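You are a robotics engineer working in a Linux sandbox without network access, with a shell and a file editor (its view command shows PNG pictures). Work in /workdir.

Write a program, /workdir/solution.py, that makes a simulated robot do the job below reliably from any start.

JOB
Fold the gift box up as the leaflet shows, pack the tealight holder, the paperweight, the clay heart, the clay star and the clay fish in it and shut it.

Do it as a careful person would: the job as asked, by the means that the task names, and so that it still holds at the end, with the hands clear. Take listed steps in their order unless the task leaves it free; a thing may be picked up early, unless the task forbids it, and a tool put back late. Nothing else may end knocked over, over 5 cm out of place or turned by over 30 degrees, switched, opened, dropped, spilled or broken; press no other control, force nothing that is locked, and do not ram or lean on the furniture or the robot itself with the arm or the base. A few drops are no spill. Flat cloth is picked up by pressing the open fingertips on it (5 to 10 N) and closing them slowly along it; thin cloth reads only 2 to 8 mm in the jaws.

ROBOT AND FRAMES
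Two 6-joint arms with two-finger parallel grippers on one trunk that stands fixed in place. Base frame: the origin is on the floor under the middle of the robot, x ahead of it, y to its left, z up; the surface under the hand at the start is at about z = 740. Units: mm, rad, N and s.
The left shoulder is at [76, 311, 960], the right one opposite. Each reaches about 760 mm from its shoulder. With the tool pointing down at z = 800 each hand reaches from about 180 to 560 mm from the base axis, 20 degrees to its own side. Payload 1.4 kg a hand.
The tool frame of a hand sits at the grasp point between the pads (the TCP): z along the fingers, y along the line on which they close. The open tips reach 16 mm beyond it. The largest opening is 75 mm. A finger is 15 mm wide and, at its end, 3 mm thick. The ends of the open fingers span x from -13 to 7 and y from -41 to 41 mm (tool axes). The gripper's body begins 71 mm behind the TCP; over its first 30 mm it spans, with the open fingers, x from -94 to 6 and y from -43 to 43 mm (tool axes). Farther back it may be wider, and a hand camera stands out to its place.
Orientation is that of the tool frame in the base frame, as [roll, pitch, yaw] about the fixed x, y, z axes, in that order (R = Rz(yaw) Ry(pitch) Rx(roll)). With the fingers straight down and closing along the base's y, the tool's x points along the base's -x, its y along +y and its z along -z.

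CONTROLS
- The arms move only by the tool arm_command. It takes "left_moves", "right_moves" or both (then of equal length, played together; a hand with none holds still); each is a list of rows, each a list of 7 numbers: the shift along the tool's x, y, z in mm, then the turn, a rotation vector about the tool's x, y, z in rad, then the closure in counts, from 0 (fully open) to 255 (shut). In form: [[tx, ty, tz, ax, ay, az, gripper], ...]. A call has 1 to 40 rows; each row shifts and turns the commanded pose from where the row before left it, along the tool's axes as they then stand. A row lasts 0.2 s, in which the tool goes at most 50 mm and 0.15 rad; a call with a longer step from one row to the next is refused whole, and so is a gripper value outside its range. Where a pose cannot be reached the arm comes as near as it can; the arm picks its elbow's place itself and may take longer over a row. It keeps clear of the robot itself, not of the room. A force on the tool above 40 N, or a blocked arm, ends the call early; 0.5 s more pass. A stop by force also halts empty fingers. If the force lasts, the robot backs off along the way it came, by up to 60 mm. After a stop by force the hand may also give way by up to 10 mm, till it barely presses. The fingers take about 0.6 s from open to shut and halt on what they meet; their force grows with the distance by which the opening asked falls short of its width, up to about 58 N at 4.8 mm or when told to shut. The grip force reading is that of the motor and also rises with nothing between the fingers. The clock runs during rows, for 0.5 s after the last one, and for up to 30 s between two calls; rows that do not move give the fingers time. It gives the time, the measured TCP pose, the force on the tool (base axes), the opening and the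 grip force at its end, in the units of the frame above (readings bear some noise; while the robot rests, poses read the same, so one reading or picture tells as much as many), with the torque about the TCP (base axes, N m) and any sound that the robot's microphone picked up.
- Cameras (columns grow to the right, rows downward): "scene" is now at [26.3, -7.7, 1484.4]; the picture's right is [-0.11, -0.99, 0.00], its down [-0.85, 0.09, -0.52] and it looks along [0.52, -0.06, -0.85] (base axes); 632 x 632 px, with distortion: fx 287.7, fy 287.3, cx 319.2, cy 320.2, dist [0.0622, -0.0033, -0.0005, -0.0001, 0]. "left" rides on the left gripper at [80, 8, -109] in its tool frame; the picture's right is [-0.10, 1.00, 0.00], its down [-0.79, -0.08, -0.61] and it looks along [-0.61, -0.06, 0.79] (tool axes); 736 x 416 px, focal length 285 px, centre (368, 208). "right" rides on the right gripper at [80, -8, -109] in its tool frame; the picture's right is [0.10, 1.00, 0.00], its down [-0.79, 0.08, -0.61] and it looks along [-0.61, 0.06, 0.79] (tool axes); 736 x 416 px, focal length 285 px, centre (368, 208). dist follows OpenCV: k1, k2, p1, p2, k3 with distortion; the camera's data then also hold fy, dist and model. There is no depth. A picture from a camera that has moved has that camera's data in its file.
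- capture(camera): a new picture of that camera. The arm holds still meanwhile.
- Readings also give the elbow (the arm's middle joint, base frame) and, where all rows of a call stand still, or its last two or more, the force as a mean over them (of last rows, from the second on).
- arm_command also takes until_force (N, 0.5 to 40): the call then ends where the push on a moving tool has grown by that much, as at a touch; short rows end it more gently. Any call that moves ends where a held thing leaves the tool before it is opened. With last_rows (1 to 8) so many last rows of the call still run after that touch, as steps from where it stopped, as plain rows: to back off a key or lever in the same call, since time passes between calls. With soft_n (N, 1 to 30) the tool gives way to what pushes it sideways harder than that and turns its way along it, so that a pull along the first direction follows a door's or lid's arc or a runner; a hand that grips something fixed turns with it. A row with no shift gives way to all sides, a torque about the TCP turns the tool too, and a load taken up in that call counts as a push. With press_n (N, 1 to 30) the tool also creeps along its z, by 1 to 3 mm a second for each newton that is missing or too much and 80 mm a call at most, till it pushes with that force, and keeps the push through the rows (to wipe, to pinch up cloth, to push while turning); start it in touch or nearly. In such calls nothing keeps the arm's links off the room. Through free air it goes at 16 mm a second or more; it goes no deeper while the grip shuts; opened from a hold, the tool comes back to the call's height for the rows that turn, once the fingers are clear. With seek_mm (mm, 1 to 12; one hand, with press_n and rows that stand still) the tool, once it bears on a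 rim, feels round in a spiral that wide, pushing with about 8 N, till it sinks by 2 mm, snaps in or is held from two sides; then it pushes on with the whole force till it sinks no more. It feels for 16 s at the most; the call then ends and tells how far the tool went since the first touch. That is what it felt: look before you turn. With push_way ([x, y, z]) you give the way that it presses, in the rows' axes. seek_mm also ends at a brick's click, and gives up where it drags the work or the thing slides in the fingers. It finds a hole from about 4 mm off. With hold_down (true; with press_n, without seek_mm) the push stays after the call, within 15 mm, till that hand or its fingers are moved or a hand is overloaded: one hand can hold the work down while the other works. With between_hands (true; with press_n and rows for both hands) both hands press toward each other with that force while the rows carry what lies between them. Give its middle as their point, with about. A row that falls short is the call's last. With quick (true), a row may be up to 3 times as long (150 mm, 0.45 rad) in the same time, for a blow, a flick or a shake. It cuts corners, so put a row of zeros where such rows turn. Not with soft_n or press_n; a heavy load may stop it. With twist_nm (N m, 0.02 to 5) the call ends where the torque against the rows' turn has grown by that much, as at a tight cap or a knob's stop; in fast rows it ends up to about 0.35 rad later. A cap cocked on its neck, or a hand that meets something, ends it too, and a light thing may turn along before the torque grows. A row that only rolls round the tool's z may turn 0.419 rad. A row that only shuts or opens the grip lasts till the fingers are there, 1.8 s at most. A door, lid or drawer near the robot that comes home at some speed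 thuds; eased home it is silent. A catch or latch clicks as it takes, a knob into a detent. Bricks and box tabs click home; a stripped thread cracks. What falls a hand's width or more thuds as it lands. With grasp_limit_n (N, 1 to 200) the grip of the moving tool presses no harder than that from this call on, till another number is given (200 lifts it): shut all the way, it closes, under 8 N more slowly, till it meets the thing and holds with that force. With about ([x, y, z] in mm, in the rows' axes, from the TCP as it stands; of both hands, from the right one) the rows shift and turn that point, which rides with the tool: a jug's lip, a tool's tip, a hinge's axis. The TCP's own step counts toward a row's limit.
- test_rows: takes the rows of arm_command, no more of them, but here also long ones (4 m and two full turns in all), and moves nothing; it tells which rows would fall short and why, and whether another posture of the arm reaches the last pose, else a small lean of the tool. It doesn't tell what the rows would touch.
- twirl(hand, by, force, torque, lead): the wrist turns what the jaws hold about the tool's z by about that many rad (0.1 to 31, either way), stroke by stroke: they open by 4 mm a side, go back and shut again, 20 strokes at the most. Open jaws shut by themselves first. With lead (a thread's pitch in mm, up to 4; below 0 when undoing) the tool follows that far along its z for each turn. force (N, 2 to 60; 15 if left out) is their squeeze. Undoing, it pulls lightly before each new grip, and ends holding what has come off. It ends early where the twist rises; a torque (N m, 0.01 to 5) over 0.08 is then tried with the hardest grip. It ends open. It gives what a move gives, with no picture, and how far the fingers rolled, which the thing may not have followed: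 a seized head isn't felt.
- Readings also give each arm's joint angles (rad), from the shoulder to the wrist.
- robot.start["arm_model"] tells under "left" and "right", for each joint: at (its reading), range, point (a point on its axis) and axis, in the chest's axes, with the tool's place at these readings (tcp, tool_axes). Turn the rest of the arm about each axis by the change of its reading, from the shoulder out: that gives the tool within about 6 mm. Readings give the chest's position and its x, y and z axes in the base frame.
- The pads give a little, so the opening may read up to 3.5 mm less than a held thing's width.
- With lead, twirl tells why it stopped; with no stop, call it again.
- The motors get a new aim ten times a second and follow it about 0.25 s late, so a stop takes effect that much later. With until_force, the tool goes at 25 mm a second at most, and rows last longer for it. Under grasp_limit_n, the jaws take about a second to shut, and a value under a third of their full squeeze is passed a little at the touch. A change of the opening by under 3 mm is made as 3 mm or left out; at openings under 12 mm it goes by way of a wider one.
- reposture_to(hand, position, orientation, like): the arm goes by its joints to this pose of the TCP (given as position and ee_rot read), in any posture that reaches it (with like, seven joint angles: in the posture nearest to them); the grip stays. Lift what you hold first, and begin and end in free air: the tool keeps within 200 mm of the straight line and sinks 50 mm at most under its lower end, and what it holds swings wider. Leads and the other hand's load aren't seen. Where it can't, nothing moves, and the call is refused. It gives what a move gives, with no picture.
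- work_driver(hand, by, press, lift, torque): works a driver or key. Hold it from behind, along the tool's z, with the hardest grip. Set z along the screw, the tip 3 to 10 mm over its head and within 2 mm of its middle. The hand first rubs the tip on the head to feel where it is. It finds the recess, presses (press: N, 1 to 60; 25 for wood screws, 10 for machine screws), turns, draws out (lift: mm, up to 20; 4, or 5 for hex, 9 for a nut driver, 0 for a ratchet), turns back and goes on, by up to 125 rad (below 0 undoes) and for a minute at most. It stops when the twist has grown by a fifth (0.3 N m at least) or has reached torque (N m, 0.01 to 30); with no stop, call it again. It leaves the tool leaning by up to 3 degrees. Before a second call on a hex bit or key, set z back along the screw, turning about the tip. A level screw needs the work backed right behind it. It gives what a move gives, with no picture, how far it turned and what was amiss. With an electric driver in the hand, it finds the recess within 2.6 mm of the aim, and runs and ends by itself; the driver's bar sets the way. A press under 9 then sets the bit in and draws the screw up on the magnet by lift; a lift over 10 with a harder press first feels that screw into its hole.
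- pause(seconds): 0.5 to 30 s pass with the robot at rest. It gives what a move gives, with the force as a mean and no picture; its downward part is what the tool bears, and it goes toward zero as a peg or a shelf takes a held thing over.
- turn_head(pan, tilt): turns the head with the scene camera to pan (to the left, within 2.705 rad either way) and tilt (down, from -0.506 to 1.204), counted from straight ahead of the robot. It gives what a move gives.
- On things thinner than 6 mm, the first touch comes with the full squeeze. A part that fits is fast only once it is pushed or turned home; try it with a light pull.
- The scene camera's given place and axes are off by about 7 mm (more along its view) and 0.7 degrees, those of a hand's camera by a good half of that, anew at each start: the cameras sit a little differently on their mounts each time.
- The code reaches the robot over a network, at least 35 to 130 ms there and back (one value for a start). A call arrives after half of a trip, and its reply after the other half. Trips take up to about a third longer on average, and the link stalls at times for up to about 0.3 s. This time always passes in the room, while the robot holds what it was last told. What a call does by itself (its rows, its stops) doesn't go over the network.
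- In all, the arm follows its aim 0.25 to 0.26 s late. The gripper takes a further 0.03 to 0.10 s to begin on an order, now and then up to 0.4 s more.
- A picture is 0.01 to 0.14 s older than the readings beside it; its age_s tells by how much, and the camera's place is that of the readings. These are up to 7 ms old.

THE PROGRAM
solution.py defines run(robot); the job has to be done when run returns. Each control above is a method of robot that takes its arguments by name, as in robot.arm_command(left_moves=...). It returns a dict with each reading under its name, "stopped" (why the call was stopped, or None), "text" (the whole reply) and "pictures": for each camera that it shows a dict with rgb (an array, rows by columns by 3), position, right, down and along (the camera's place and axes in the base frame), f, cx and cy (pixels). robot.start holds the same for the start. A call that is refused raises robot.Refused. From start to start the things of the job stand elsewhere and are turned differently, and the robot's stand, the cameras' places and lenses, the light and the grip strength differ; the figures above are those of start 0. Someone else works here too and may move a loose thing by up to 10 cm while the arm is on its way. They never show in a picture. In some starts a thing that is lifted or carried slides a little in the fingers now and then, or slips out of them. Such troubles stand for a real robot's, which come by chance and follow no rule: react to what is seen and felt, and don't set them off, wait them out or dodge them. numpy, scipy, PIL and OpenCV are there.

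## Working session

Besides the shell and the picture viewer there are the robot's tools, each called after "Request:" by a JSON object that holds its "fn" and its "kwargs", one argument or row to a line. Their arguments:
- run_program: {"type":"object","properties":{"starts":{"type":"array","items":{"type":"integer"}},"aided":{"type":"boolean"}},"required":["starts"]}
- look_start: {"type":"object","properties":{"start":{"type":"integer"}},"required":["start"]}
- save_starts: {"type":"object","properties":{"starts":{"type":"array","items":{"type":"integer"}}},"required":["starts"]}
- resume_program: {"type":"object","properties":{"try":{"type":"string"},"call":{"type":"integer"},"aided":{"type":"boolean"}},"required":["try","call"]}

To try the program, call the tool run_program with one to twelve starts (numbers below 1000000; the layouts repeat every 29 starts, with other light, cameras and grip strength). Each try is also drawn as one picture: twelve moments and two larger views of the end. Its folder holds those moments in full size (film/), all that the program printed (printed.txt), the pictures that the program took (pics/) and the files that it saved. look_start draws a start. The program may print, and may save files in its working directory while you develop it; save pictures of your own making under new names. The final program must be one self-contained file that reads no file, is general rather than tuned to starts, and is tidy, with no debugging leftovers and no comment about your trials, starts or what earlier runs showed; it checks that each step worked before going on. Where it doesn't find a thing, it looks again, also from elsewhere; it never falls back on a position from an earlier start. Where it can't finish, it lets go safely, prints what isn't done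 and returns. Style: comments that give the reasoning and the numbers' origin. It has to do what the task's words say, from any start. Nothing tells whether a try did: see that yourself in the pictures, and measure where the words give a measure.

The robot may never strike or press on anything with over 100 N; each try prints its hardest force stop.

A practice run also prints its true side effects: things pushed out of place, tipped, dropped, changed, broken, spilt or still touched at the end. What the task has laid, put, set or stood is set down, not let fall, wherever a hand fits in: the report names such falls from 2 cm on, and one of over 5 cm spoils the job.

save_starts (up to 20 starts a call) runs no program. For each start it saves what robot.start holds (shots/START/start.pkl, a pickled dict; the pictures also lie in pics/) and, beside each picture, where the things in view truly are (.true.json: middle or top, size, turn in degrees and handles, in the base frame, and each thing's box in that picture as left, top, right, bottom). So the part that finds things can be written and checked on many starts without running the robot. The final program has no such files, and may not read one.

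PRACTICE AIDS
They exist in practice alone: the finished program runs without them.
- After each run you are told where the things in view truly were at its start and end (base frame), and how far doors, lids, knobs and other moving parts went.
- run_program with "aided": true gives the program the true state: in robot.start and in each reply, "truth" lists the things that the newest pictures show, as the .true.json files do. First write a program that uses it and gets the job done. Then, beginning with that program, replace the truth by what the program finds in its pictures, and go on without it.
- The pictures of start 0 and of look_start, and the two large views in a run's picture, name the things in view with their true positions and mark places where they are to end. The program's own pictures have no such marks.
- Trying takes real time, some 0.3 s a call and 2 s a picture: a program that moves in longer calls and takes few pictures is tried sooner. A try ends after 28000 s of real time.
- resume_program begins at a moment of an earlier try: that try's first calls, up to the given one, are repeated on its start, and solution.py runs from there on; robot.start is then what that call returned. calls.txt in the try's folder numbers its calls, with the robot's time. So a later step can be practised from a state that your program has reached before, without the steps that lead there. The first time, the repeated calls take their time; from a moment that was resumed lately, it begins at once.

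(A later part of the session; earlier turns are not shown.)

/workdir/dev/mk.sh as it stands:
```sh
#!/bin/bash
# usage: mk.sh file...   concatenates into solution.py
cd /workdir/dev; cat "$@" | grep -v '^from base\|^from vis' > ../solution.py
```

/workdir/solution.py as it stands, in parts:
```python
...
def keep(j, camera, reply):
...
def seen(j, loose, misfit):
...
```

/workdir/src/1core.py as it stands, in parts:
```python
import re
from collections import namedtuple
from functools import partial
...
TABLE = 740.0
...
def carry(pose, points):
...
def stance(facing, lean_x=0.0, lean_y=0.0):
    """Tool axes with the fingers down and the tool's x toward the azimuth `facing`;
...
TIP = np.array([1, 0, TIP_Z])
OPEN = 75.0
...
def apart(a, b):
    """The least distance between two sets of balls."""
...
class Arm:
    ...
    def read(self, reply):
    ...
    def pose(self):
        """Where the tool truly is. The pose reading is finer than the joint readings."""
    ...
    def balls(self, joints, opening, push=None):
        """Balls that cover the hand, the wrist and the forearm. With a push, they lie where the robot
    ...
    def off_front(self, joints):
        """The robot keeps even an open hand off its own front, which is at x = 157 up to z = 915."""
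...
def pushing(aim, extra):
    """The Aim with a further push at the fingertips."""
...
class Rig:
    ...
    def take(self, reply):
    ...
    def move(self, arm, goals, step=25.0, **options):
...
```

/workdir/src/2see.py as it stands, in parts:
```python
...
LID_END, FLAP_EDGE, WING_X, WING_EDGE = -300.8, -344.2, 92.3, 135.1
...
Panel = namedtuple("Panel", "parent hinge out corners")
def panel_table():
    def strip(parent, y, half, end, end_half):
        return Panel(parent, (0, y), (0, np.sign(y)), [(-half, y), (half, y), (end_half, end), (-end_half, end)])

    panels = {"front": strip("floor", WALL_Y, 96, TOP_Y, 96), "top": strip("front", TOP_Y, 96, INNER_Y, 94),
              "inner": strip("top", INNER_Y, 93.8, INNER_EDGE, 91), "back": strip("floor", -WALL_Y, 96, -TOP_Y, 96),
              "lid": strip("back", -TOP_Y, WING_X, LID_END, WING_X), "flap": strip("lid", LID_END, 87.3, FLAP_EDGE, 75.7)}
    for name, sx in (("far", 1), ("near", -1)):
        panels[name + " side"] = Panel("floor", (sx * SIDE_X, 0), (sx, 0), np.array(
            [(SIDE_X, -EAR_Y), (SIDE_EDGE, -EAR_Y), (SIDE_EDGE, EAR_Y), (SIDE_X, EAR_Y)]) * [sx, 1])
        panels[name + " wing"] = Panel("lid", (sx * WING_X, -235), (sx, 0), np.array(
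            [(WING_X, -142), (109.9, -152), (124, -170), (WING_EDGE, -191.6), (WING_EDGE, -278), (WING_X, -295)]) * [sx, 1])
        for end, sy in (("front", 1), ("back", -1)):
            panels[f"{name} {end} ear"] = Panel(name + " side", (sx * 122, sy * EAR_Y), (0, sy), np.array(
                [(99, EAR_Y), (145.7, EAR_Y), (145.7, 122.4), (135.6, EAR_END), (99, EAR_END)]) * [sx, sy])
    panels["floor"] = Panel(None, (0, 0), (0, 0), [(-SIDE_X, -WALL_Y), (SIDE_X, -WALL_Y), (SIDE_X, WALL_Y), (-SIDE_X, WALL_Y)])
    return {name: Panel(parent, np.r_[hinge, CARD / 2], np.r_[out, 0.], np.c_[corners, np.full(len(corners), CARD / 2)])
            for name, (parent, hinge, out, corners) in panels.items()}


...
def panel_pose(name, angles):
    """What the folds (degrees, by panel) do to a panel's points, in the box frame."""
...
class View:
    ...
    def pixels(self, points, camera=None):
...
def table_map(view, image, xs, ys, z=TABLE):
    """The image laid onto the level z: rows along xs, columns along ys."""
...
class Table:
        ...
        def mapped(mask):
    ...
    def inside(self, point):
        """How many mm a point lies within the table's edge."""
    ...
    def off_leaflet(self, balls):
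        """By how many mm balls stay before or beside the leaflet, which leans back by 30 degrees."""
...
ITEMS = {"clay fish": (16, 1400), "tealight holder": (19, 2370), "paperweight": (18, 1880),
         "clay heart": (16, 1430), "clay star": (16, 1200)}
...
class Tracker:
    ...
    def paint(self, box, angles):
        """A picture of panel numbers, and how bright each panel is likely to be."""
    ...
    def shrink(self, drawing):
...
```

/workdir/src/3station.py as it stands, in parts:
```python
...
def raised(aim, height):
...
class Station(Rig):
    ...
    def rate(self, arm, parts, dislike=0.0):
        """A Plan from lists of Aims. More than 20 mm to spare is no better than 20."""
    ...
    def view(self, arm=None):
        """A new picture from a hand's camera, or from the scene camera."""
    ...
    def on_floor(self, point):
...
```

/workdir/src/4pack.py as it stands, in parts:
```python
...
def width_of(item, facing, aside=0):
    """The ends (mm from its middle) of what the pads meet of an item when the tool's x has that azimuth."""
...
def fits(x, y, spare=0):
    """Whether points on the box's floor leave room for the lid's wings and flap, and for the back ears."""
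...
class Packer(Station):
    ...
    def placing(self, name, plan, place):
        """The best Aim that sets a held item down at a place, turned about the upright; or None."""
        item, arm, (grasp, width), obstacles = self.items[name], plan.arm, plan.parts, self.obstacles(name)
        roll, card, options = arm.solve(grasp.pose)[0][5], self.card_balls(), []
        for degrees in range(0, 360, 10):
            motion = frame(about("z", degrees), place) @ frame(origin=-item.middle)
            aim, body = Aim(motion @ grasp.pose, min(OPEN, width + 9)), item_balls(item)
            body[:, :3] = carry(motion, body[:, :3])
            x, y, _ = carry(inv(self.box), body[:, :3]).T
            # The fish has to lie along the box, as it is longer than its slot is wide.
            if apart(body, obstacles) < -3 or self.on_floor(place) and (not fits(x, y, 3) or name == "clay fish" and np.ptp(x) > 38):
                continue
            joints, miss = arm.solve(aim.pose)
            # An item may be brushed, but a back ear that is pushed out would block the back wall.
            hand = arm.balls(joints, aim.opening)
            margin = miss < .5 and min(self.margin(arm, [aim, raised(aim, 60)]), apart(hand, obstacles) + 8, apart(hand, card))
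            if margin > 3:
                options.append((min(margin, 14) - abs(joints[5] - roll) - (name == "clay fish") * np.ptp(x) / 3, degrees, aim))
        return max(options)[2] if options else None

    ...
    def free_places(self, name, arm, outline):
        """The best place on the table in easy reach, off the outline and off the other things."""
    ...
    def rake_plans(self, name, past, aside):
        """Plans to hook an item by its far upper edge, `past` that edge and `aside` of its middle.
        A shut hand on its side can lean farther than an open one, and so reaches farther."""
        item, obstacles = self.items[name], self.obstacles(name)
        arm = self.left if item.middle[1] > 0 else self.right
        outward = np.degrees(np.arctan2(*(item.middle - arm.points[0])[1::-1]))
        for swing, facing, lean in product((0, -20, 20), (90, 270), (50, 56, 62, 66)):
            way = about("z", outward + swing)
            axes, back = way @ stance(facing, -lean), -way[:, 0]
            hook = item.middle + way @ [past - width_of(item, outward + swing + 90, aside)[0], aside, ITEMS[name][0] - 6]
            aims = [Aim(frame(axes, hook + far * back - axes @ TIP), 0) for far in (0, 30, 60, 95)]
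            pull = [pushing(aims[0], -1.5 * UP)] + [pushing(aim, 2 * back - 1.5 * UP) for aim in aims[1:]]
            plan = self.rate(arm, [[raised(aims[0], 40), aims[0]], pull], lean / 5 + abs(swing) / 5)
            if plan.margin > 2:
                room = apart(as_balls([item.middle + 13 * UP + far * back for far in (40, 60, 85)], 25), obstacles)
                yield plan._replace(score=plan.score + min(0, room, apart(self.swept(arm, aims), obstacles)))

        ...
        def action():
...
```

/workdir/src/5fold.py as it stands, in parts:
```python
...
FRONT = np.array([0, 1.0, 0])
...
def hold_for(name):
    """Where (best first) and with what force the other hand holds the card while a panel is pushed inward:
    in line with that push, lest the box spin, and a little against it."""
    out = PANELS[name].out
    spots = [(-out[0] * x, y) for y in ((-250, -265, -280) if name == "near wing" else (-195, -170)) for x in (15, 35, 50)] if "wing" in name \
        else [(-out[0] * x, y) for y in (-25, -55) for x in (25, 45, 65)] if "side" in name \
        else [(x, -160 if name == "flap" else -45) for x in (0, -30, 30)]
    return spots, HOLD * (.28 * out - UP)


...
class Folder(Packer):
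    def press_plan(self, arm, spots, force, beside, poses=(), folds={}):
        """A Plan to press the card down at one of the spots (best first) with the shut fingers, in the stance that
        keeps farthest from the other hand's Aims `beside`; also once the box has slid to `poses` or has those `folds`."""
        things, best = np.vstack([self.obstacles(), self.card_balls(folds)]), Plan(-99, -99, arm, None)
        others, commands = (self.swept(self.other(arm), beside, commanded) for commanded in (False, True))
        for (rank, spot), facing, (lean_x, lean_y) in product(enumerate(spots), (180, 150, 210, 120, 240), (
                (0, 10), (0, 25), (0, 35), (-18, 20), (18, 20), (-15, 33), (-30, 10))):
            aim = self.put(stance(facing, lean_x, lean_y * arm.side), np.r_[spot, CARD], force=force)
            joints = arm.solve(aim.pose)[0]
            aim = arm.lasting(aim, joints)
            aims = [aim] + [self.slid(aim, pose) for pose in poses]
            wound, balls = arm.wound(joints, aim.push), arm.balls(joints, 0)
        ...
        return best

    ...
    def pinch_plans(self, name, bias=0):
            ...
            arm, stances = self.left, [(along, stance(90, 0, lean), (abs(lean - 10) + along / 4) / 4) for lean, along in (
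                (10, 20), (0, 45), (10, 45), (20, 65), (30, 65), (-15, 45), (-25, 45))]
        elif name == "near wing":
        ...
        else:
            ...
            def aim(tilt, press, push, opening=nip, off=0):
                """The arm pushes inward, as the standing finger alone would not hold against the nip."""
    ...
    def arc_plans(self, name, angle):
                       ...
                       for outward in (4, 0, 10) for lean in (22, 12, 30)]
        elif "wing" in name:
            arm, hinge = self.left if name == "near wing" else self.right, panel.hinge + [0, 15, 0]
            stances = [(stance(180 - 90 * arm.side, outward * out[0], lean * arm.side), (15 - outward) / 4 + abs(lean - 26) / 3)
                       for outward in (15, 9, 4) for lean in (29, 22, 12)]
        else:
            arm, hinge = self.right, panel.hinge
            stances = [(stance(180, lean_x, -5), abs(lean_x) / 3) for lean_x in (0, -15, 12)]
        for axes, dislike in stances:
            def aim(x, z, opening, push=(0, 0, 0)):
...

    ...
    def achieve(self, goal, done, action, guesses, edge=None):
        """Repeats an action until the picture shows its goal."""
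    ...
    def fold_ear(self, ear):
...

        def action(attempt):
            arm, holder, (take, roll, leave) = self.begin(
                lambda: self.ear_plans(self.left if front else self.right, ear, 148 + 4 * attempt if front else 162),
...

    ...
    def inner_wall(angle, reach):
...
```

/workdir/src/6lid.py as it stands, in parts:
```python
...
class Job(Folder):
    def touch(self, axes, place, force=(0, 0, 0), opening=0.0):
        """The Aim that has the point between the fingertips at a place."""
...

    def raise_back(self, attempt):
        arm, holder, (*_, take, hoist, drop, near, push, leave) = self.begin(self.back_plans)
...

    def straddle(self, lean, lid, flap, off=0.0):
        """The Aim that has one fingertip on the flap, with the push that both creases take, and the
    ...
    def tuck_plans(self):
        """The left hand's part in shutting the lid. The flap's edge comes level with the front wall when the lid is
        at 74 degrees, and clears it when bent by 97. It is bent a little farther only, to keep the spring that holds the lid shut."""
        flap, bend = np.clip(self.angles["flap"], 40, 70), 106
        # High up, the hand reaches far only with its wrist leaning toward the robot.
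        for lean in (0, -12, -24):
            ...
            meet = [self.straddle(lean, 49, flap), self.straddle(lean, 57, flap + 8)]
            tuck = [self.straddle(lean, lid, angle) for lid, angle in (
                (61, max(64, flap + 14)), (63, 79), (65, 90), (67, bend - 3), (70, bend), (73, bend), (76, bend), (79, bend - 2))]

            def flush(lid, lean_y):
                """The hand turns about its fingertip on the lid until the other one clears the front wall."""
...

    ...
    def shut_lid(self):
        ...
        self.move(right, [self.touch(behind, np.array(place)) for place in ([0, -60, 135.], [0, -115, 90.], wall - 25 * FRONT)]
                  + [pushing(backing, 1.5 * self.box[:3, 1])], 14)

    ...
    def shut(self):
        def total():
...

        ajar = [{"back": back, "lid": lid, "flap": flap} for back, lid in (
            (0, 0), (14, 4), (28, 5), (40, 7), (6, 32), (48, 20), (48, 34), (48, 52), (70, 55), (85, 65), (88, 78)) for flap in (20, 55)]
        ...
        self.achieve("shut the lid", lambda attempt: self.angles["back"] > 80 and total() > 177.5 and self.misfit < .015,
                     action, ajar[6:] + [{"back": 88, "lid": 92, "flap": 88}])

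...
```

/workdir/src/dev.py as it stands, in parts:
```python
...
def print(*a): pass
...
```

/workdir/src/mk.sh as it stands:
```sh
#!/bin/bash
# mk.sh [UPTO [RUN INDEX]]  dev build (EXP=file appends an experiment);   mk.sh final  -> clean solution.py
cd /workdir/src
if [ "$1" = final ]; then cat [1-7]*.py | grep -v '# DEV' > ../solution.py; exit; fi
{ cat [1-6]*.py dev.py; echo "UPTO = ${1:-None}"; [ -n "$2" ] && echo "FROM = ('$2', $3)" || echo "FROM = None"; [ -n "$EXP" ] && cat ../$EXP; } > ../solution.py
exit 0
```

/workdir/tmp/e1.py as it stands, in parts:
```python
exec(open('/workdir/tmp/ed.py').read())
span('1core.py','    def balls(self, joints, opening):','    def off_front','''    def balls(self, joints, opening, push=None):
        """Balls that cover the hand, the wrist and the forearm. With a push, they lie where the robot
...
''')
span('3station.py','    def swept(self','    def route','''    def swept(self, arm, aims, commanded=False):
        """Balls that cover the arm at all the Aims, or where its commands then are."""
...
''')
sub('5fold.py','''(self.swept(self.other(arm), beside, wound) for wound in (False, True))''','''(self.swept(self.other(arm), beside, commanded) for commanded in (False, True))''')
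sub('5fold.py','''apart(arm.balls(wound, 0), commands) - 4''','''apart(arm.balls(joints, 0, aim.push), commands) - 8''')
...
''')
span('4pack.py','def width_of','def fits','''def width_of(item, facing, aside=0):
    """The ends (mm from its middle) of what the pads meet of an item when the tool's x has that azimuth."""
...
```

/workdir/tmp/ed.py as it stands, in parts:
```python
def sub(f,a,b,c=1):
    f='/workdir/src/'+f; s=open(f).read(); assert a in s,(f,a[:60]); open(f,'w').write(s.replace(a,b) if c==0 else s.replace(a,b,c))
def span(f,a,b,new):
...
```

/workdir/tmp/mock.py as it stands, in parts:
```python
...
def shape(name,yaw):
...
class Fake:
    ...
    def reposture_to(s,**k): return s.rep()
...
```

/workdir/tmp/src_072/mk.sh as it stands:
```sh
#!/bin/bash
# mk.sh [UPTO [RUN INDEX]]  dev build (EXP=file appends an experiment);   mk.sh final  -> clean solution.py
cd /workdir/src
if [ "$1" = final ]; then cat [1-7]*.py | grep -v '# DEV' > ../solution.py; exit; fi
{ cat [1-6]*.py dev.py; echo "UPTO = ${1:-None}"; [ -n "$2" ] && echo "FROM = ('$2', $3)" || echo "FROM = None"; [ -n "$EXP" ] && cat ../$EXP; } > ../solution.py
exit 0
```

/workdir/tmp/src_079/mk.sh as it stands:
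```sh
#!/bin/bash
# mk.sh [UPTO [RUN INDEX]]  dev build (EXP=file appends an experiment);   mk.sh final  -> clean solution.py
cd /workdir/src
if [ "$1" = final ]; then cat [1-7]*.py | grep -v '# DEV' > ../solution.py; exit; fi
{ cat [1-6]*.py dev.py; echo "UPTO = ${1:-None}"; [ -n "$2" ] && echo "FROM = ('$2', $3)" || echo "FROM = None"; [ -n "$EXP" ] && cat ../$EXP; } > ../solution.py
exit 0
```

Request:
{"fn": "run_program", "kwargs": {
  "starts": [363,322,343],
  "aided": true
}}

```text
start 363: the program ran to its end; ended at 149 s after 67 calls; force stops 0; side effects: none; picture: runs/087_start363/film.png
truly, at the start (base frame, mm): gift box middle [484.0, 76.0, 741.0], turned 172.0 degrees; tealight holder middle [413.0, -497.0, 749.0], turned 97.0 degrees; gift box inside top [484.0, 74.0, 743.0], turned 172.0 degrees; paperweight middle [643.0, -338.0, 749.0], turned -160.0 degrees; clay heart middle [421.0, 387.0, 748.0], turned 126.0 degrees; clay star middle [701.0, 327.0, 748.0], turned 129.0 degrees; clay fish middle [768.0, 234.0, 748.0], turned -109.0 degrees; gift box lid flap middle [438.0, -243.0, 741.0], turned to 0.0 degrees (shut 90.0, open 0.0); gift box right lid wing middle [342.0, -129.0, 741.0], turned to 0.0 degrees (shut 90.0, open 0.0); gift box lid middle [453.0, -141.0, 741.0], turned to 0.0 degrees (shut 90.0, open 0.0); gift box right front ear middle [379.0, 204.0, 741.0], turned to -0.0 degrees (shut 90.0, open 0.0); gift box inner wall middle [508.0, 243.0, 741.0], turned to -0.0 degrees (shut 90.0, open 0.0)
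truly, at the end (base frame, mm): gift box middle [484.0, 76.0, 741.0], turned 172.0 degrees; tealight holder middle [413.0, -497.0, 749.0], turned 97.0 degrees; gift box inside top [484.0, 74.0, 743.0], turned 172.0 degrees; paperweight middle [643.0, -338.0, 749.0], turned -160.0 degrees; clay heart middle [421.0, 387.0, 748.0], turned 126.0 degrees; clay star middle [701.0, 327.0, 748.0], turned 129.0 degrees; clay fish middle [768.0, 234.0, 748.0], turned -109.0 degrees; gift box lid flap middle [438.0, -243.0, 741.0], turned to 0.0 degrees (shut 90.0, open 0.0); gift box right front ear middle [379.0, 204.0, 741.0], turned to -0.0 degrees (shut 90.0, open 0.0); gift box inner wall middle [508.0, 243.0, 741.0], turned to -0.0 degrees (shut 90.0, open 0.0); gift box wall top middle [504.0, 215.0, 741.0], turned to -0.0 degrees (shut 90.0, open 0.0); gift box right lid wing middle [342.0, -129.0, 741.0], turned to 0.0 degrees (shut 90.0, open 0.0); gift box front wall middle [500.0, 187.0, 741.0], turned to -0.0 degrees (shut 90.0, open 0.0); gift box lid middle [453.0, -141.0, 741.0], turned to 0.0 degrees (shut 90.0, open 0.0)
truly, parts that move: gift box lid flap turns from 90 (shut) to 0 (open) degrees: 0 at the start, 0 to 0 on the way, 0 at the end; gift box right lid wing turns from 90 (shut) to 0 (open) degrees: 0 at the start, 0 to 0 on the way, 0 at the end; gift box lid turns from 90 (shut) to 0 (open) degrees: 0 at the start, 0 to 0 on the way, 0 at the end; gift box right front ear turns from 90 (shut) to 0 (open) degrees: -0 at the start, -0 to -0 on the way, -0 at the end; gift box inner wall turns from 90 (shut) to 0 (open) degrees: -0 at the start, -0 to -0 on the way, -0 at the end; gift box wall top turns from 90 (shut) to 0 (open) degrees: -0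 at the start, -0 to -0 on the way, -0 at the end; gift box front wall turns from 90 (shut) to 0 (open) degrees: -0 at the start, -0 to -0 on the way, -0 at the end; gift box right back ear turns from 90 (shut) to 0 (open) degrees: 0 at the start, 0 to 0 on the way, 0 at the end

start 322: the program ran to its end; ended at 125 s after 65 calls; force stops 0; side effects: none; picture: runs/087_start322/film.png
truly, at the start (base frame, mm): gift box middle [435.0, 96.0, 741.0], turned -157.0 degrees; tealight holder middle [533.0, -295.0, 749.0], turned 38.0 degrees; gift box inside top [436.0, 95.0, 743.0], turned -157.0 degrees; paperweight middle [293.0, -335.0, 749.0], turned -45.0 degrees; clay heart middle [433.0, 447.0, 748.0], turned -18.0 degrees; clay star middle [331.0, 348.0, 748.0], turned 175.0 degrees; clay fish middle [546.0, 384.0, 748.0], turned -92.0 degrees; gift box right back ear middle [367.0, -54.0, 741.0], turned to 0.0 degrees (shut 90.0, open 0.0); gift box right side middle [323.0, 48.0, 741.0], turned to 0.0 degrees (shut 90.0, open 0.0); gift box right lid wing middle [420.0, -152.0, 741.0], turned to 0.0 degrees (shut 90.0, open 0.0); gift box right front ear middle [279.0, 152.0, 741.0], turned to -0.0 degrees (shut 90.0, open 0.0); gift box back wall middle [480.0, -7.0, 741.0], turned to -0.0 degrees (shut 90.0, open 0.0); gift box lid middle [522.0, -105.0, 741.0], turned to 0.0 degrees (shut 90.0, open 0.0); gift box front wall middle [391.0, 200.0, 741.0], turned to -0.0 degrees (shut 90.0, open 0.0); gift box wall top middle [380.0, 226.0, 741.0], turned to -0.0 degrees (shut 90.0, open 0.0); gift box lid flap middle [562.0, -199.0, 741.0], turned to 0.0 degrees (shut 90.0, open 0.0)
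truly, at the end (base frame, mm): gift box middle [435.0, 96.0, 741.0], turned -157.0 degrees; tealight holder middle [533.0, -295.0, 749.0], turned 38.0 degrees; gift box inside top [436.0, 95.0, 743.0], turned -157.0 degrees; paperweight middle [293.0, -335.0, 749.0], turned -45.0 degrees; clay heart middle [433.0, 447.0, 748.0], turned -18.0 degrees; clay star middle [331.0, 348.0, 748.0], turned 175.0 degrees; clay fish middle [546.0, 384.0, 748.0], turned -92.0 degrees; gift box inner wall middle [369.0, 252.0, 741.0], turned to -0.0 degrees (shut 90.0, open 0.0); gift box wall top middle [380.0, 226.0, 741.0], turned to -0.0 degrees (shut 90.0, open 0.0); gift box front wall middle [391.0, 200.0, 741.0], turned to -0.0 degrees (shut 90.0, open 0.0); gift box left front ear middle [503.0, 248.0, 741.0], turned to -0.0 degrees (shut 90.0, open 0.0); gift box right front ear middle [279.0, 152.0, 741.0], turned to -0.0 degrees (shut 90.0, open 0.0); gift box right lid wing middle [420.0, -152.0, 741.0], turned to 0.0 degrees (shut 90.0, open 0.0); gift box lid flap middle [562.0, -199.0, 741.0], turned to 0.0 degrees (shut 90.0, open 0.0)
truly, parts that move: gift box right back ear turns from 90 (shut) to 0 (open) degrees: 0 at the start, 0 to 0 on the way, 0 at the end; gift box right side turns from 90 (shut) to 0 (open) degrees: 0 at the start, 0 to 0 on the way, 0 at the end; gift box right lid wing turns from 90 (shut) to 0 (open) degrees: 0 at the start, 0 to 0 on the way, 0 at the end; gift box right front ear turns from 90 (shut) to 0 (open) degrees: -0 at the start, -0 to -0 on the way, -0 at the end; gift box back wall turns from 90 (shut) to 0 (open) degrees: -0 at the start, -0 to -0 on the way, -0 at the end; gift box lid turns from 90 (shut) to 0 (open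) degrees: 0 at the start, 0 to 0 on the way, 0 at the end; gift box front wall turns from 90 (shut) to 0 (open) degrees: -0 at the start, -0 to -0 on the way, -0 at the end; gift box wall top turns from 90 (shut) to 0 (open) degrees: -0 at the start, -0 to -0 on the way, -0 at the end

start 343: the program ran to its end; ended at 129 s after 65 calls; force stops 0; side effects: none; picture: runs/087_start343/film.png
truly, at the start (base frame, mm): gift box middle [460.0, 104.0, 741.0], turned -175.0 degrees; tealight holder middle [362.0, -348.0, 749.0], turned -89.0 degrees; gift box inside top [460.0, 102.0, 743.0], turned -175.0 degrees; paperweight middle [577.0, -351.0, 749.0], turned 113.0 degrees; clay heart middle [541.0, 467.0, 748.0], turned -149.0 degrees; clay star middle [440.0, 405.0, 748.0], turned 149.0 degrees; clay fish middle [346.0, 490.0, 748.0], turned -167.0 degrees; gift box lid flap middle [488.0, -217.0, 741.0], turned to 0.0 degrees (shut 90.0, open 0.0); gift box right lid wing middle [368.0, -128.0, 741.0], turned to 0.0 degrees (shut 90.0, open 0.0); gift box lid middle [479.0, -115.0, 741.0], turned to 0.0 degrees (shut 90.0, open 0.0); gift box inner wall middle [445.0, 273.0, 741.0], turned to -0.0 degrees (shut 90.0, open 0.0); gift box left lid wing middle [591.0, -108.0, 741.0], turned to 0.0 degrees (shut 90.0, open 0.0)
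truly, at the end (base frame, mm): gift box middle [460.0, 104.0, 741.0], turned -175.0 degrees; tealight holder middle [362.0, -348.0, 749.0], turned -89.0 degrees; gift box inside top [460.0, 102.0, 743.0], turned -175.0 degrees; paperweight middle [577.0, -351.0, 749.0], turned 113.0 degrees; clay heart middle [541.0, 467.0, 748.0], turned -149.0 degrees; clay star middle [440.0, 405.0, 748.0], turned 149.0 degrees; clay fish middle [346.0, 490.0, 748.0], turned -167.0 degrees; gift box inner wall middle [445.0, 273.0, 741.0], turned to -0.0 degrees (shut 90.0, open 0.0); gift box right front ear middle [329.0, 205.0, 741.0], turned to -0.0 degrees (shut 90.0, open 0.0); gift box wall top middle [448.0, 244.0, 741.0], turned to -0.0 degrees (shut 90.0, open 0.0); gift box front wall middle [450.0, 216.0, 741.0], turned to -0.0 degrees (shut 90.0, open 0.0); gift box lid flap middle [488.0, -217.0, 741.0], turned to 0.0 degrees (shut 90.0, open 0.0); gift box right lid wing middle [368.0, -128.0, 741.0], turned to 0.0 degrees (shut 90.0, open 0.0); gift box left front ear middle [572.0, 226.0, 741.0], turned to -0.0 degrees (shut 90.0, open 0.0)
truly, parts that move: gift box lid flap turns from 90 (shut) to 0 (open) degrees: 0 at the start, 0 to 0 on the way, 0 at the end; gift box right lid wing turns from 90 (shut) to 0 (open) degrees: 0 at the start, 0 to 0 on the way, 0 at the end; gift box lid turns from 90 (shut) to 0 (open) degrees: 0 at the start, 0 to 0 on the way, 0 at the end; gift box inner wall turns from 90 (shut) to 0 (open) degrees: -0 at the start, -0 to -0 on the way, -0 at the end; gift box left lid wing turns from 90 (shut) to 0 (open) degrees: 0 at the start, 0 to 0 on the way, 0 at the end; gift box right front ear turns from 90 (shut) to 0 (open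) degrees: -0 at the start, -0 to -0 on the way, -0 at the end; gift box wall top turns from 90 (shut) to 0 (open) degrees: -0 at the start, -0 to -0 on the way, -0 at the end; gift box front wall turns from 90 (shut) to 0 (open) degrees: -0 at the start, -0 to -0 on the way, -0 at the end
```

```bash
cd /workdir && for s in 363 322 343; do grep -A0 -E "^\[" runs/087_start$s/out.txt | head -2; done
```

```text
[0.7 1.1 1.3 0.7 0.8 0.8 1.3 1.2 2.9 0.9] [ 0.1 -1.2  0.4 -6.3 -0.1 -1.3] [-30.2  -1.1   1.1] [ 4.2  1.4 -1.1]
--
[0.6 0.7 0.5 0.6 0.5 0.9 0.7 0.3 1.1 0.6] [-0.2 -0.1  0.1  0.6 -1.5 -0.4] [-6.5 -1.8 -2.9] [-3.7 -1.1  1.2]
--
[0.5 0.8 2.1 0.7 0.7 1.  0.7 0.6 1.2 1.5] [ 0.8 -1.2 -0.3 -6.3  1.6  0.3] [-30.2   0.1  -0.2] [ 0.  -1.5  3. ]
--
```

```bash
cd /workdir && src/mk.sh final && awk 'length>120' solution.py | wc -l; awk 'length>130' solution.py | wc -l; wc -l solution.py; cp solution.py tmp/before_wrap.py; for f in src/[1-7]*.py; do awk -v f=$f 'length>120 && !/# DEV/ {print substr(f,5,1) ":" FNR ":" $0}' $f; done | sed 's/: \+/: /' | cut -c1-60 | head -5
```

```text
65
30
2035 solution.py
2:46: "lid": strip("back", -TOP_Y, WING_X, LID_END, WING_X),
2:51: [(WING_X, -142), (109.9, -152), (124, -170), (WING_EDG
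2:55: panels["floor"] = Panel(None, (0, 0), (0, 0), [(-SIDE_
2:88: return np.vstack([np.linspace(a, b, int(norm(b - a) / 
2:137: return at, normal * np.where(np.sum(normal * (self.pi
```

```bash
cd /workdir && cp -r src tmp/src_prewrap && cat > tmp/wrap.py <<'E'
import tokenize, io, glob, ast
W = 120
def wrap_once(text):
    lines = text.split('\n'); stack = []; cands = {}; prev = None
    for t in tokenize.generate_tokens(io.StringIO(text).readline):
        if t.type in (tokenize.NL, tokenize.NEWLINE, tokenize.INDENT, tokenize.DEDENT, tokenize.COMMENT): continue
        r, c = t.start
        if prev and prev.end[0] == r and not any(s[2] for s in stack):
            kind = {'for': 0, 'if': .3, 'else': .2, 'and': .5, 'or': .4, 'in': 2.5}.get(t.string) if t.type == tokenize.NAME else None
            if t.string in '+-@*/&' and t.type == tokenize.OP and lines[r-1][c+1:c+2] == ' ': kind = 1 if t.string in '+-' else 1.5
            if prev.string == ',': kind = .1
            if kind is not None:
                ind = stack[-1][1] + 1 if stack else None
                cands.setdefault(r, []).append((len(stack), kind, c, ind))
        if t.type == tokenize.FSTRING_START: stack.append((r, c, True))
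        if t.type == tokenize.FSTRING_END: stack.pop()
        if t.type == tokenize.OP and t.string in '([{': stack.append((r, c, False))
        if t.type == tokenize.OP and t.string in ')]}': stack.pop()
        prev = t
    for r, l in enumerate(lines, 1):
        if len(l) > W and '# DEV' not in l and r in cands:
            base = len(l) - len(l.lstrip()); opts = []
            for d, k, c, ind in cands[r]:
                head = l[:c].rstrip() + ('' if d else ' \\')
                i = ind if d else base + (8 if l.rstrip().endswith(':') else 4)
                tail = ' ' * i + l[c:]
                if len(head) <= W and len(tail) < len(l) - 8:
                    opts.append((len(tail) > W, 1.6 * (d if d else 1.7) + k + abs(len(head) - len(tail)) / 60 + i / 50, head, tail))
            if opts:
                _, _, h, t = min(opts); lines[r-1:r] = [h, t]; print(h + '\n' + t); return '\n'.join(lines)
    return None
for f in sorted(glob.glob('src/[1-7]*.py')):
    s = old = open(f).read()
    while (n := wrap_once(s)): s = n
    assert ast.dump(ast.parse(s)) == ast.dump(ast.parse(old))
    open(f, 'w').write(s)
E
python tmp/wrap.py | sed 's/^        //' ; for f in src/[1-7]*.py; do awk -v f=$f 'length>120 && !/# DEV/ {print substr(f,5,1) ":" FNR ":" $0}' $f; done
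```

```text
      "lid": strip("back", -TOP_Y, WING_X, LID_END, WING_X),
      "flap": strip("lid", LID_END, 87.3, FLAP_EDGE, 75.7)}
    [(WING_X, -142), (109.9, -152), (124, -170), (WING_EDGE, -191.6), (WING_EDGE, -278), (WING_X, -295)])
                               * [sx, 1])
    panels["floor"] = Panel(None, (0, 0), (0, 0),
                    [(-SIDE_X, -WALL_Y), (SIDE_X, -WALL_Y), (SIDE_X, WALL_Y), (-SIDE_X, WALL_Y)])
    return np.vstack([np.linspace(a, b, int(norm(b - a) / 12) + 2)
              for c in corners for a, b in zip(c, np.roll(c, 1, 0))])
return at, normal * np.where(np.sum(normal * (self.pixels(points + outward, camera) - at), 1) < 0,
                             -1, 1)[:, None]
items = mapped(cv2.dilate(sum(view.shows[name] for name in ITEMS if name != "tealight holder").astype(np.uint8),
                          np.ones((3, 3))))
    foot = max((np.abs(np.polyval(line, ys) - xs) < 5 + 50 * min(0, .3 - abs(line[0])) for line in lines),
               key=np.sum)
self.seen = sum(weight * (image - np.median(image[table]))
                / (np.percentile(image[card], 70) - np.median(image[table]))
fish = cv2.dilate(cv2.erode(view.shows["clay fish"][window].astype(np.uint8), np.ones((3, 3))),
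                  np.ones((11, 11)))
self.known = (cv2.morphologyEx((card | table).astype(np.uint8), cv2.MORPH_CLOSE,
                               np.ones((5, 5))) > fish) & backdrop[window]
level = np.nan_to_num(table_map(self.view,
                                (self.view.card.astype(np.float32) - self.view.table) * self.backdrop, xs, ys))
shape[row:row + self.seen.shape[0],
      column:column + self.seen.shape[1]] = self.shrink(self.paint(box, angles)[0] > 0)
    balls = np.vstack([arm.balls(joints, max(goal.opening, arm.opening)),
                       as_balls(carry(arm.true_pose(joints), load), 9)])
        way = int(self.table is not None
                  and self.table.off_leaflet(arm.balls(joints, OPEN)) < 8) - int(arm.off_front(joints) < 2.5)
return self.track(arm, [Aim(poses[0])] + [Aim(pose, goal.opening) for pose in poses[1:] + [goal.pose]],
                  25 if loaded else 35)
        self.take(self.robot.reposture_to(hand=arm.name, position=pose[:3, 3].tolist(),
                                          like=np.insert(joints, 2, 0).tolist(),
        for target, height in (((-30, 60 * s - 40), 110), ((30, 130 * s - 70), 90),
                               ((20, -30), 140), ((-60, -110 * s - 30), 100)):
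return np.vstack([self.card_balls(),
                  *(item_balls(item) for other, item in self.items.items() if other != name)])
    if apart(body, obstacles) < -3 or self.on_floor(place) and (not fits(x, y, 3)
                                                                or name == "clay fish" and np.ptp(x) > 38):
    margin = miss < .5 and min(self.margin(arm, [aim, raised(aim, 60)]),
                               apart(hand, obstacles) + 8, apart(hand, card))
        options.append((min(margin, 14) - abs(joints[5] - roll) - (name == "clay fish") * np.ptp(x) / 3,
                        degrees, aim))
spots = sorted(product(range(-54, 55, 6), range(-42, 43, 6)),
               key=lambda spot: norm(np.subtract(spot, SLOTS[name])))
return sorted(places, key=lambda place: norm(place[:2] - [380, 380 * arm.side])
              + .3 * norm(place - self.items[name].middle))[:1]
for place, plan in options + [(place, plan) for plan in plans[:14:2]
                              for place in self.free_places(name, plan.arm, outline)]:
    hook = item.middle + way @ [past - width_of(item, outward + swing + 90, aside)[0],
                                aside, ITEMS[name][0] - 6]
            if cv2.pointPolygonTest(outline, tuple(item.middle[:2]), True) > -52
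            and not self.on_floor(item.middle)]
    spots = [(-out[0] * x, y) for y in ((-250, -265, -280) if name == "near wing" else (-195, -170))
     for x in (15, 35, 50)] if "wing" in name \
    margin = min(30, apart(balls, others),
                 apart(arm.balls(joints, 0, aim.push), commands) - 8, 3 * apart(balls, things),
                 3 * (balls[:, 2] - balls[:, 3] - TABLE + 10).min(),
                 *(3 * self.table.inside(carry(a.pose, TIP)) - 20 for a in aims))
    margin, _, _, holds[arm] = self.press_plan(arm, [(x, y) for x in (0, -30, 30, 60)],
                                               -12 * UP, list(holds.values()), [goal])
tracks = {arm: [pushing(self.slid(aim, between(start, goal, share)), pulls[arm]) for share in shares]
          for arm, aim in holds.items()}
    if self.table.inside([x, y]) > 45 \
            and self.table.off_leaflet(as_balls(carry(self.box, rims(self.angles)), 0)) > 3:
    arm, stances = self.left, [(along, stance(90, 0, lean), (abs(lean - 10) + along / 4) / 4)
                               for lean, along in (
    arm, stances = self.left, [(along, stance(90, 0, lean), (lean - 20 + along / 3) / 4)
                               for lean in (20, 26, 32) for along in (0, 25)]
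    stand = [aim(*row)
             for row in ((dip, 8, 5.5), (dip, 7, 8), (-2.9, 7, 9), (-2, 10, 9.5), (-1.5, 13, 10), (-1, 16, 10))]
    leave = [aim(top, 15, 6, OPEN), aim(top, 13, 2, OPEN), aim(top, 10, 0, OPEN),
             aim(.7 * top, 6, 0, OPEN), aim(top / 2, 3, 0, OPEN)]
    stances = [(stance(180 - 90 * arm.side, outward * out[0], lean * arm.side),
                (15 - outward) / 4 + abs(lean - 26) / 3)
    yield self.rate(arm, [lift, fold, [aim(min(-12, end - 26), length - 8, 34),
                                       aim(end, length - 5, 34), aim(end, length + 25, 34)]], dislike)
guesses = [dict.fromkeys(("top", "inner") if name == "top" else (name,), angle)
           for angle in (0, 4, 8, 16, 26, 40)]
        axes = panel_pose(ear, {ear: a if twist is None else twist,
                                panel.parent: 85})[:3, :3] @ upright.T @ grip
        tip = carry(panel_pose(ear, {ear: a, panel.parent: side}),
                    panel.hinge + 38 * panel.out + 2 * PANELS[panel.parent].out)
        take = [raised(astride, 45), astride,
                aim(start, 25, (rest + 85) / 2, start + ahead), aim(start + ahead, 0)]
        leave = [aim(a, 0) for a in np.linspace(angle, 90, 4)] + [aim(88, 30), aim(88, 30, rest),
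                                                                  raised(aim(88, 30, rest), 45)]
self.achieve(f"fold the {ear} in",
             lambda attempt: self.angles[ear] > (68 if front else 76) - 2 * attempt, action,
        lift.append(aim(point - 16 * (finger if angle < 45 else onward),
                        MOMENT / 45 * min(1, (angle - 10) / 20) * inward))
    yield self.rate(self.left, [under, lift, leave + [Aim(leave[-1].pose @ frame(origin=[0, 0, -35]), 28)]],
                    abs(lean_x) / 3)
        fold.append(aim(point - 15 * (finger if angle < 71 else onward),
                        MOMENT / (length - 15 * (angle > 71)) * np.clip((angle - rest) / 35, 0, 1) * way))
    leave = [aim(self.inner_wall(a, length - 15)[0])
             for a in np.linspace(155, 70, 4)] + [aim(self.inner_wall(70, length + 25)[0] + 5 * FRONT)]
snap = [aim(88, 7, 0, max(gap, 10), -2 * FRONT)._replace(opening=gap)
        for gap in (28, 24, 20, 16, 12, 8, 0, 0) for _ in range(3)]
loose = [{"front": front, "top": top, "inner": inner}
         for front in (0, 12, 24, 36, 50, 62) for top in (0, 20, 35, 50, 65, 80, 95)
        self.angles.update({name: 89.6 for name in PANELS if "side" in name or "front" in name},
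                           top=88, inner=91)
return [aim(first, 60),
        aim(first, 25)], [aim(total) for total in np.linspace(first, last, int((last - first) / 9) + 2)]
yield plan._replace(margin=min(plan.margin, self.rate(self.right, self.lid_push(108, 140)).margin,
                               self.choose(self.tuck_plans)[0]))
return self.put(axes, lower - off * axes[:, 2], norm(lower - upper),
                FRONT, (off == 0) * (push * inward + drag * onward))
    rise = [self.touch(stance(180, 0, 45), [0, 125, 74]),
            self.touch(stance(180, lean, 25), [0, 140, 174], opening=hover.opening), hover]
        (61, max(64, flap + 14)), (63, 79), (65, 90), (67, bend - 3), (70, bend), (73, bend),
                                                               (76, bend), (79, bend - 2))]
self.move(right, [self.touch(behind, np.array(place))
                  for place in ([0, -60, 135.], [0, -115, 90.], wall - 25 * FRONT)]
    self.play({left: self.track(left, aim, step),
               right: self.track(right, pushing(backing, push * self.box[:3, 1]), step)})
        extra = np.clip(left.make_up(extra, followed(aim, inward), 20, np.diag([0, 1, 1])),
                        [0, -6, -2], [0, 3, 2])
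    (0, 0), (14, 4), (28, 5), (40, 7), (6, 32), (48, 20), (48, 34), (48, 52), (70, 55), (85, 65), (88, 78))
        for flap in (20, 55)]
self.achieve("shut the lid", lambda attempt: self.angles["back"] > 80
             and total() > 177.5 and self.misfit < .015,
2:321:        # Only before the bare table is card sure to be card: the table's wooden edge and the leaflet's drawings are brown, too.
3:159:                                                  orientation=Rotation.from_matrix(pose[:3, :3]).as_euler("xyz").tolist()))
5:33:        keeps farthest from the other hand's Aims `beside`; also once the box has slid to `poses` or has those `folds`."""
6:89:        at 74 degrees, and clears it when bent by 97. It is bent a little farther only, to keep the spring that holds the lid shut."""
```

```bash
cd /workdir && cat > tmp/tidy1.py <<'E'
exec(open('tmp/ed.py').read())
import re
def rep(f, first, last, new):
    """replace from the line containing first to the line containing last"""
    p='/workdir/src/'+f; L=open(p).read().split('\n')
    hits=[k for k,l in enumerate(L) if first in l]; assert len(hits)==1,(f,first,hits)
    i=hits[0]; k=next(k for k in range(i,len(L)) if last in L[k]); assert k-i<14,(f,first)
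    L[i:k+1]=new.strip('\n').split('\n'); open(p,'w').write('\n'.join(L))
f='2see.py'
rep(f,'panels[name + " wing"] = Panel(','* [sx, 1])','''
        panels[name + " wing"] = Panel("lid", (sx * WING_X, -235), (sx, 0), np.array(
            [(WING_X, -142), (109.9, -152), (124, -170), (WING_EDGE, -191.6), (WING_EDGE, -278),
             (WING_X, -295)]) * [sx, 1])''')
rep(f,'return at, normal * np.where(','-1, 1)[:, None]','''
        side = np.sum(normal * (self.pixels(points + outward, camera) - at), 1)
        return at, normal * np.where(side < 0, -1, 1)[:, None]''')
rep(f,'items = mapped(cv2.dilate(','np.ones((3, 3))))','''
        coloured = sum(view.shows[name] for name in ITEMS if name != "tealight holder")
        items = mapped(cv2.dilate(coloured.astype(np.uint8), np.ones((3, 3))))''')
rep(f,'# Only before the bare table','# Only before','''
        # Only before the bare table is card sure to be card:
        # the table's wooden edge and the leaflet's drawings are brown, too.''')
rep(f,'self.known = (cv2.morph','& backdrop[window]','''
        either = cv2.morphologyEx((card | table).astype(np.uint8), cv2.MORPH_CLOSE, np.ones((5, 5)))
        self.known = (either > fish) & backdrop[window]''')
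rep(f,'level = np.nan_to_num(table_map(self.view,','* self.backdrop, xs, ys))','''
        contrast = (self.view.card.astype(np.float32) - self.view.table) * self.backdrop
        level = np.nan_to_num(table_map(self.view, contrast, xs, ys))''')
rep(f,'shape[row:row + self.seen.shape[0],','self.shrink(self.paint','''
        height, width = self.seen.shape
        shape[row:row + height, column:column + width] = self.shrink(self.paint(box, angles)[0] > 0)''')
f='3station.py'
rep(f,'way = int(self.table is not None','int(arm.off_front','''
                at_leaflet = self.table is not None and self.table.off_leaflet(arm.balls(joints, OPEN)) < 8
                way = int(at_leaflet) - int(arm.off_front(joints) < 2.5)''')
rep(f,'self.take(self.robot.reposture_to(','orientation=Rotation','''
                self.take(self.robot.reposture_to(
                    hand=arm.name, position=pose[:3, 3].tolist(), like=np.insert(joints, 2, 0).tolist(),
                    orientation=Rotation.from_matrix(pose[:3, :3]).as_euler("xyz").tolist()))''')
f='4pack.py'
rep(f,'# The fish has to lie along','np.ptp(x) > 38)','''
            # The fish has to lie along the box, as it is longer than its slot is wide.
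            askew = name == "clay fish" and np.ptp(x) > 38
            if apart(body, obstacles) < -3 or self.on_floor(place) and (askew or not fits(x, y, 3)):''')
rep(f,'for place, plan in options + [','self.free_places(','''
        options += [(place, plan) for plan in plans[:14:2] for place in self.free_places(name, plan.arm, outline)]
        for place, plan in options:''')
rep(f,'hook = item.middle + way','aside, ITEMS[name][0] - 6]','''
            edge = -width_of(item, outward + swing + 90, aside)[0]
            hook = item.middle + way @ [edge + past, aside, ITEMS[name][0] - 6]''')
f='5fold.py'
rep(f,'spots = [(-out[0] * x, y) for y in ((-250','else [(x, -160 if name','''
    if "wing" in name:
        along = (-250, -265, -280) if name == "near wing" else (-195, -170)
        spots = [(-out[0] * x, y) for y in along for x in (15, 35, 50)]
    elif "side" in name:
        spots = [(-out[0] * x, y) for y in (-25, -55) for x in (25, 45, 65)]
    else:
        spots = [(x, -160 if name == "flap" else -45) for x in (0, -30, 30)]''')
rep(f,'"""A Plan to press the card down','keeps farthest from','''
        """A Plan to press the card down at one of the spots (best first) with the shut fingers,
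        in the stance that keeps farthest from the other hand's Aims `beside`;
        also once the box has slid to `poses` or has those `folds`."""''')
rep(f,'margin = min(30, apart(balls, others),','*(3 * self.table.inside','''
            margin = min(30, apart(balls, others), apart(arm.balls(joints, 0, aim.push), commands) - 8,
                         3 * apart(balls, things), 3 * (balls[:, 2] - balls[:, 3] - TABLE + 10).min(),
                         *(3 * self.table.inside(carry(a.pose, TIP)) - 20 for a in aims))''')
rep(f,'arm, stances = self.left, [(along, stance(90, 0, lean), (abs(lean - 10)','(10, 20), (0, 45), (10, 45)','''
            arm = self.left
            stances = [(along, stance(90, 0, lean), (abs(lean - 10) + along / 4) / 4)
                       for lean, along in ((10, 20), (0, 45), (10, 45), (20, 65), (30, 65), (-15, 45), (-25, 45))]''')
rep(f,'stand = [aim(*row)','for row in ((dip, 8, 5.5)','''
            stand = [aim(dip, 8, 5.5), aim(dip, 7, 8), aim(-2.9, 7, 9),
                     aim(-2, 10, 9.5), aim(-1.5, 13, 10), aim(-1, 16, 10)]''')
rep(f,'yield self.rate(arm, [lift, fold, [aim(min(-12','aim(end, length + 25, 34)','''
            leave = [aim(min(-12, end - 26), length - 8, 34), aim(end, length - 5, 34), aim(end, length + 25, 34)]
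            yield self.rate(arm, [lift, fold, leave], dislike)''')
rep(f,'axes = panel_pose(ear, {ear: a if twist','@ upright.T @ grip','''
                turned = panel_pose(ear, {ear: a if twist is None else twist, panel.parent: 85})
                axes = turned[:3, :3] @ upright.T @ grip''')
rep(f,'leave = [aim(a, 0) for a in np.linspace(angle, 90, 4)]','raised(aim(88, 30, rest), 45)]','''
                leave = [aim(a, 0) for a in np.linspace(angle, 90, 4)] \\
                    + [aim(88, 30), aim(88, 30, rest), raised(aim(88, 30, rest), 45)]''')
rep(f,'leave = [aim(self.inner_wall(a, length - 15)[0])','5 * FRONT)]','''
            leave = [aim(self.inner_wall(a, length - 15)[0]) for a in np.linspace(155, 70, 4)] \\
                + [aim(self.inner_wall(70, length + 25)[0] + 5 * FRONT)]''')
f='6lid.py'
rep(f,'return [aim(first, 60),','int((last - first) / 9) + 2)]','''
        totals = np.linspace(first, last, int((last - first) / 9) + 2)
        return [aim(first, 60), aim(first, 25)], [aim(total) for total in totals]''')
rep(f,'''"""The left hand's part in shutting''','at 74 degrees','''
        """The left hand's part in shutting the lid. The flap's edge comes level with the front wall when the lid
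        is at 74 degrees, and clears it when bent by 97. It is bent a little farther only, to keep the spring
        that holds the lid shut."""''')
rep(f,'tuck = [self.straddle(lean, lid, angle)','(79, bend - 2))]','''
            tuck = [self.straddle(lean, lid, angle) for lid, angle in (
                (61, max(64, flap + 14)), (63, 79), (65, 90), (67, bend - 3),
                (70, bend), (73, bend), (76, bend), (79, bend - 2))]''')
rep(f,'self.move(right, [self.touch(behind, np.array(place))','+ [pushing(backing, 1.5','''
        way = [self.touch(behind, np.array(place)) for place in ([0, -60, 135.], [0, -115, 90.], wall - 25 * FRONT)]
        self.move(right, way + [pushing(backing, 1.5 * self.box[:3, 1])], 14)''')
rep(f,'ajar = [{"back": back','action, ajar[6:]','''
        def level(_):
            return self.angles["back"] > 80 and total() > 177.5 and self.misfit < .015

        stages = ((0, 0), (14, 4), (28, 5), (40, 7), (6, 32), (48, 20),
                  (48, 34), (48, 52), (70, 55), (85, 65), (88, 78))
        ajar = [{"back": back, "lid": lid, "flap": flap} for back, lid in stages for flap in (20, 55)]
        self.achieve("fold the back wall up", lambda _: self.angles["back"] > 25, self.raise_back, ajar[:12])
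        self.achieve("shut the lid", level, action, ajar[6:] + [{"back": 88, "lid": 92, "flap": 88}])''')
sub(f,'def raise_back(self, attempt):','def raise_back(self, _):')
sub(f,'''        def action(attempt):
            if total() > 160''','''        def action(_):
            if total() > 160''')
sub('1core.py','import re\n','''"""Folds the gift box up as its leaflet shows, packs the five items in it and shuts it.

The arms' readings are off by degrees, so each arm first looks at the flat blank from ten sides and fits
its own errors. The arms are soft and have no force sensor, so a push is made by aiming the joints beyond
the place that the hand is to keep. One hand holds the card down while the other folds; after each fold
and each item the hands go aside, and the scene camera checks the step, which is repeated if need be.

Units are mm, N and, but for joints and turn vectors, degrees. "Near" and "far" are as the robot sees the box.
"""
import re
''')
E
python tmp/tidy1.py && src/mk.sh final && python -c "import ast;ast.parse(open('solution.py').read())"; awk 'length>120' solution.py | wc -l; python - <<'E'
# unused names
import ast,re,collections
s=open('/workdir/solution.py').read(); t=ast.parse(s)
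names=collections.Counter(re.findall(r'[A-Za-z_]\w*',s))
for n in ast.walk(t):
    if isinstance(n,(ast.FunctionDef,ast.ClassDef)) and names[n.name]<2: print('def',n.name)
    if isinstance(n,ast.FunctionDef):
        st={x.id for x in ast.walk(n) if isinstance(x,ast.Name) and isinstance(x.ctx,ast.Store)}|{a.arg for a in n.args.args}
        ld={x.id for x in ast.walk(n) if isinstance(x,ast.Name) and isinstance(x.ctx,ast.Load)}
        if st-ld-{'_','self'}: print(n.name,st-ld-{'_','self'})
for n in t.body:
    if isinstance(n,ast.Assign):
        for x in ast.walk(n.targets[0]):
            if isinstance(x,ast.Name) and names[x.id]<2: print('const',x.id)
for a in set(re.findall(r'self\.(\w+)',s)):
    if len(re.findall(r'\.'+a+r'\b',s))+len(re.findall(r'def '+a+r'\b',s))+len(re.findall(r'^    '+a+r'\b',s,re.M))<2: print('attr',a)
print(re.findall(r'\b(?:log|note|keep|seen)\(.*',s))
E
```

```text
0
def run
rows {'miss'}
attr force
['log((self.rgb[..., ::2] + 6) / (green[..., None] + 6))', 'log(np.median([view.picture["rgb"].mean(2) for view in views], 0) + 10).astype(np.float32)', 'log(size)), i, Item(middle, np.c_[xs[rows], ys[columns]] - middle[:2])))']
```

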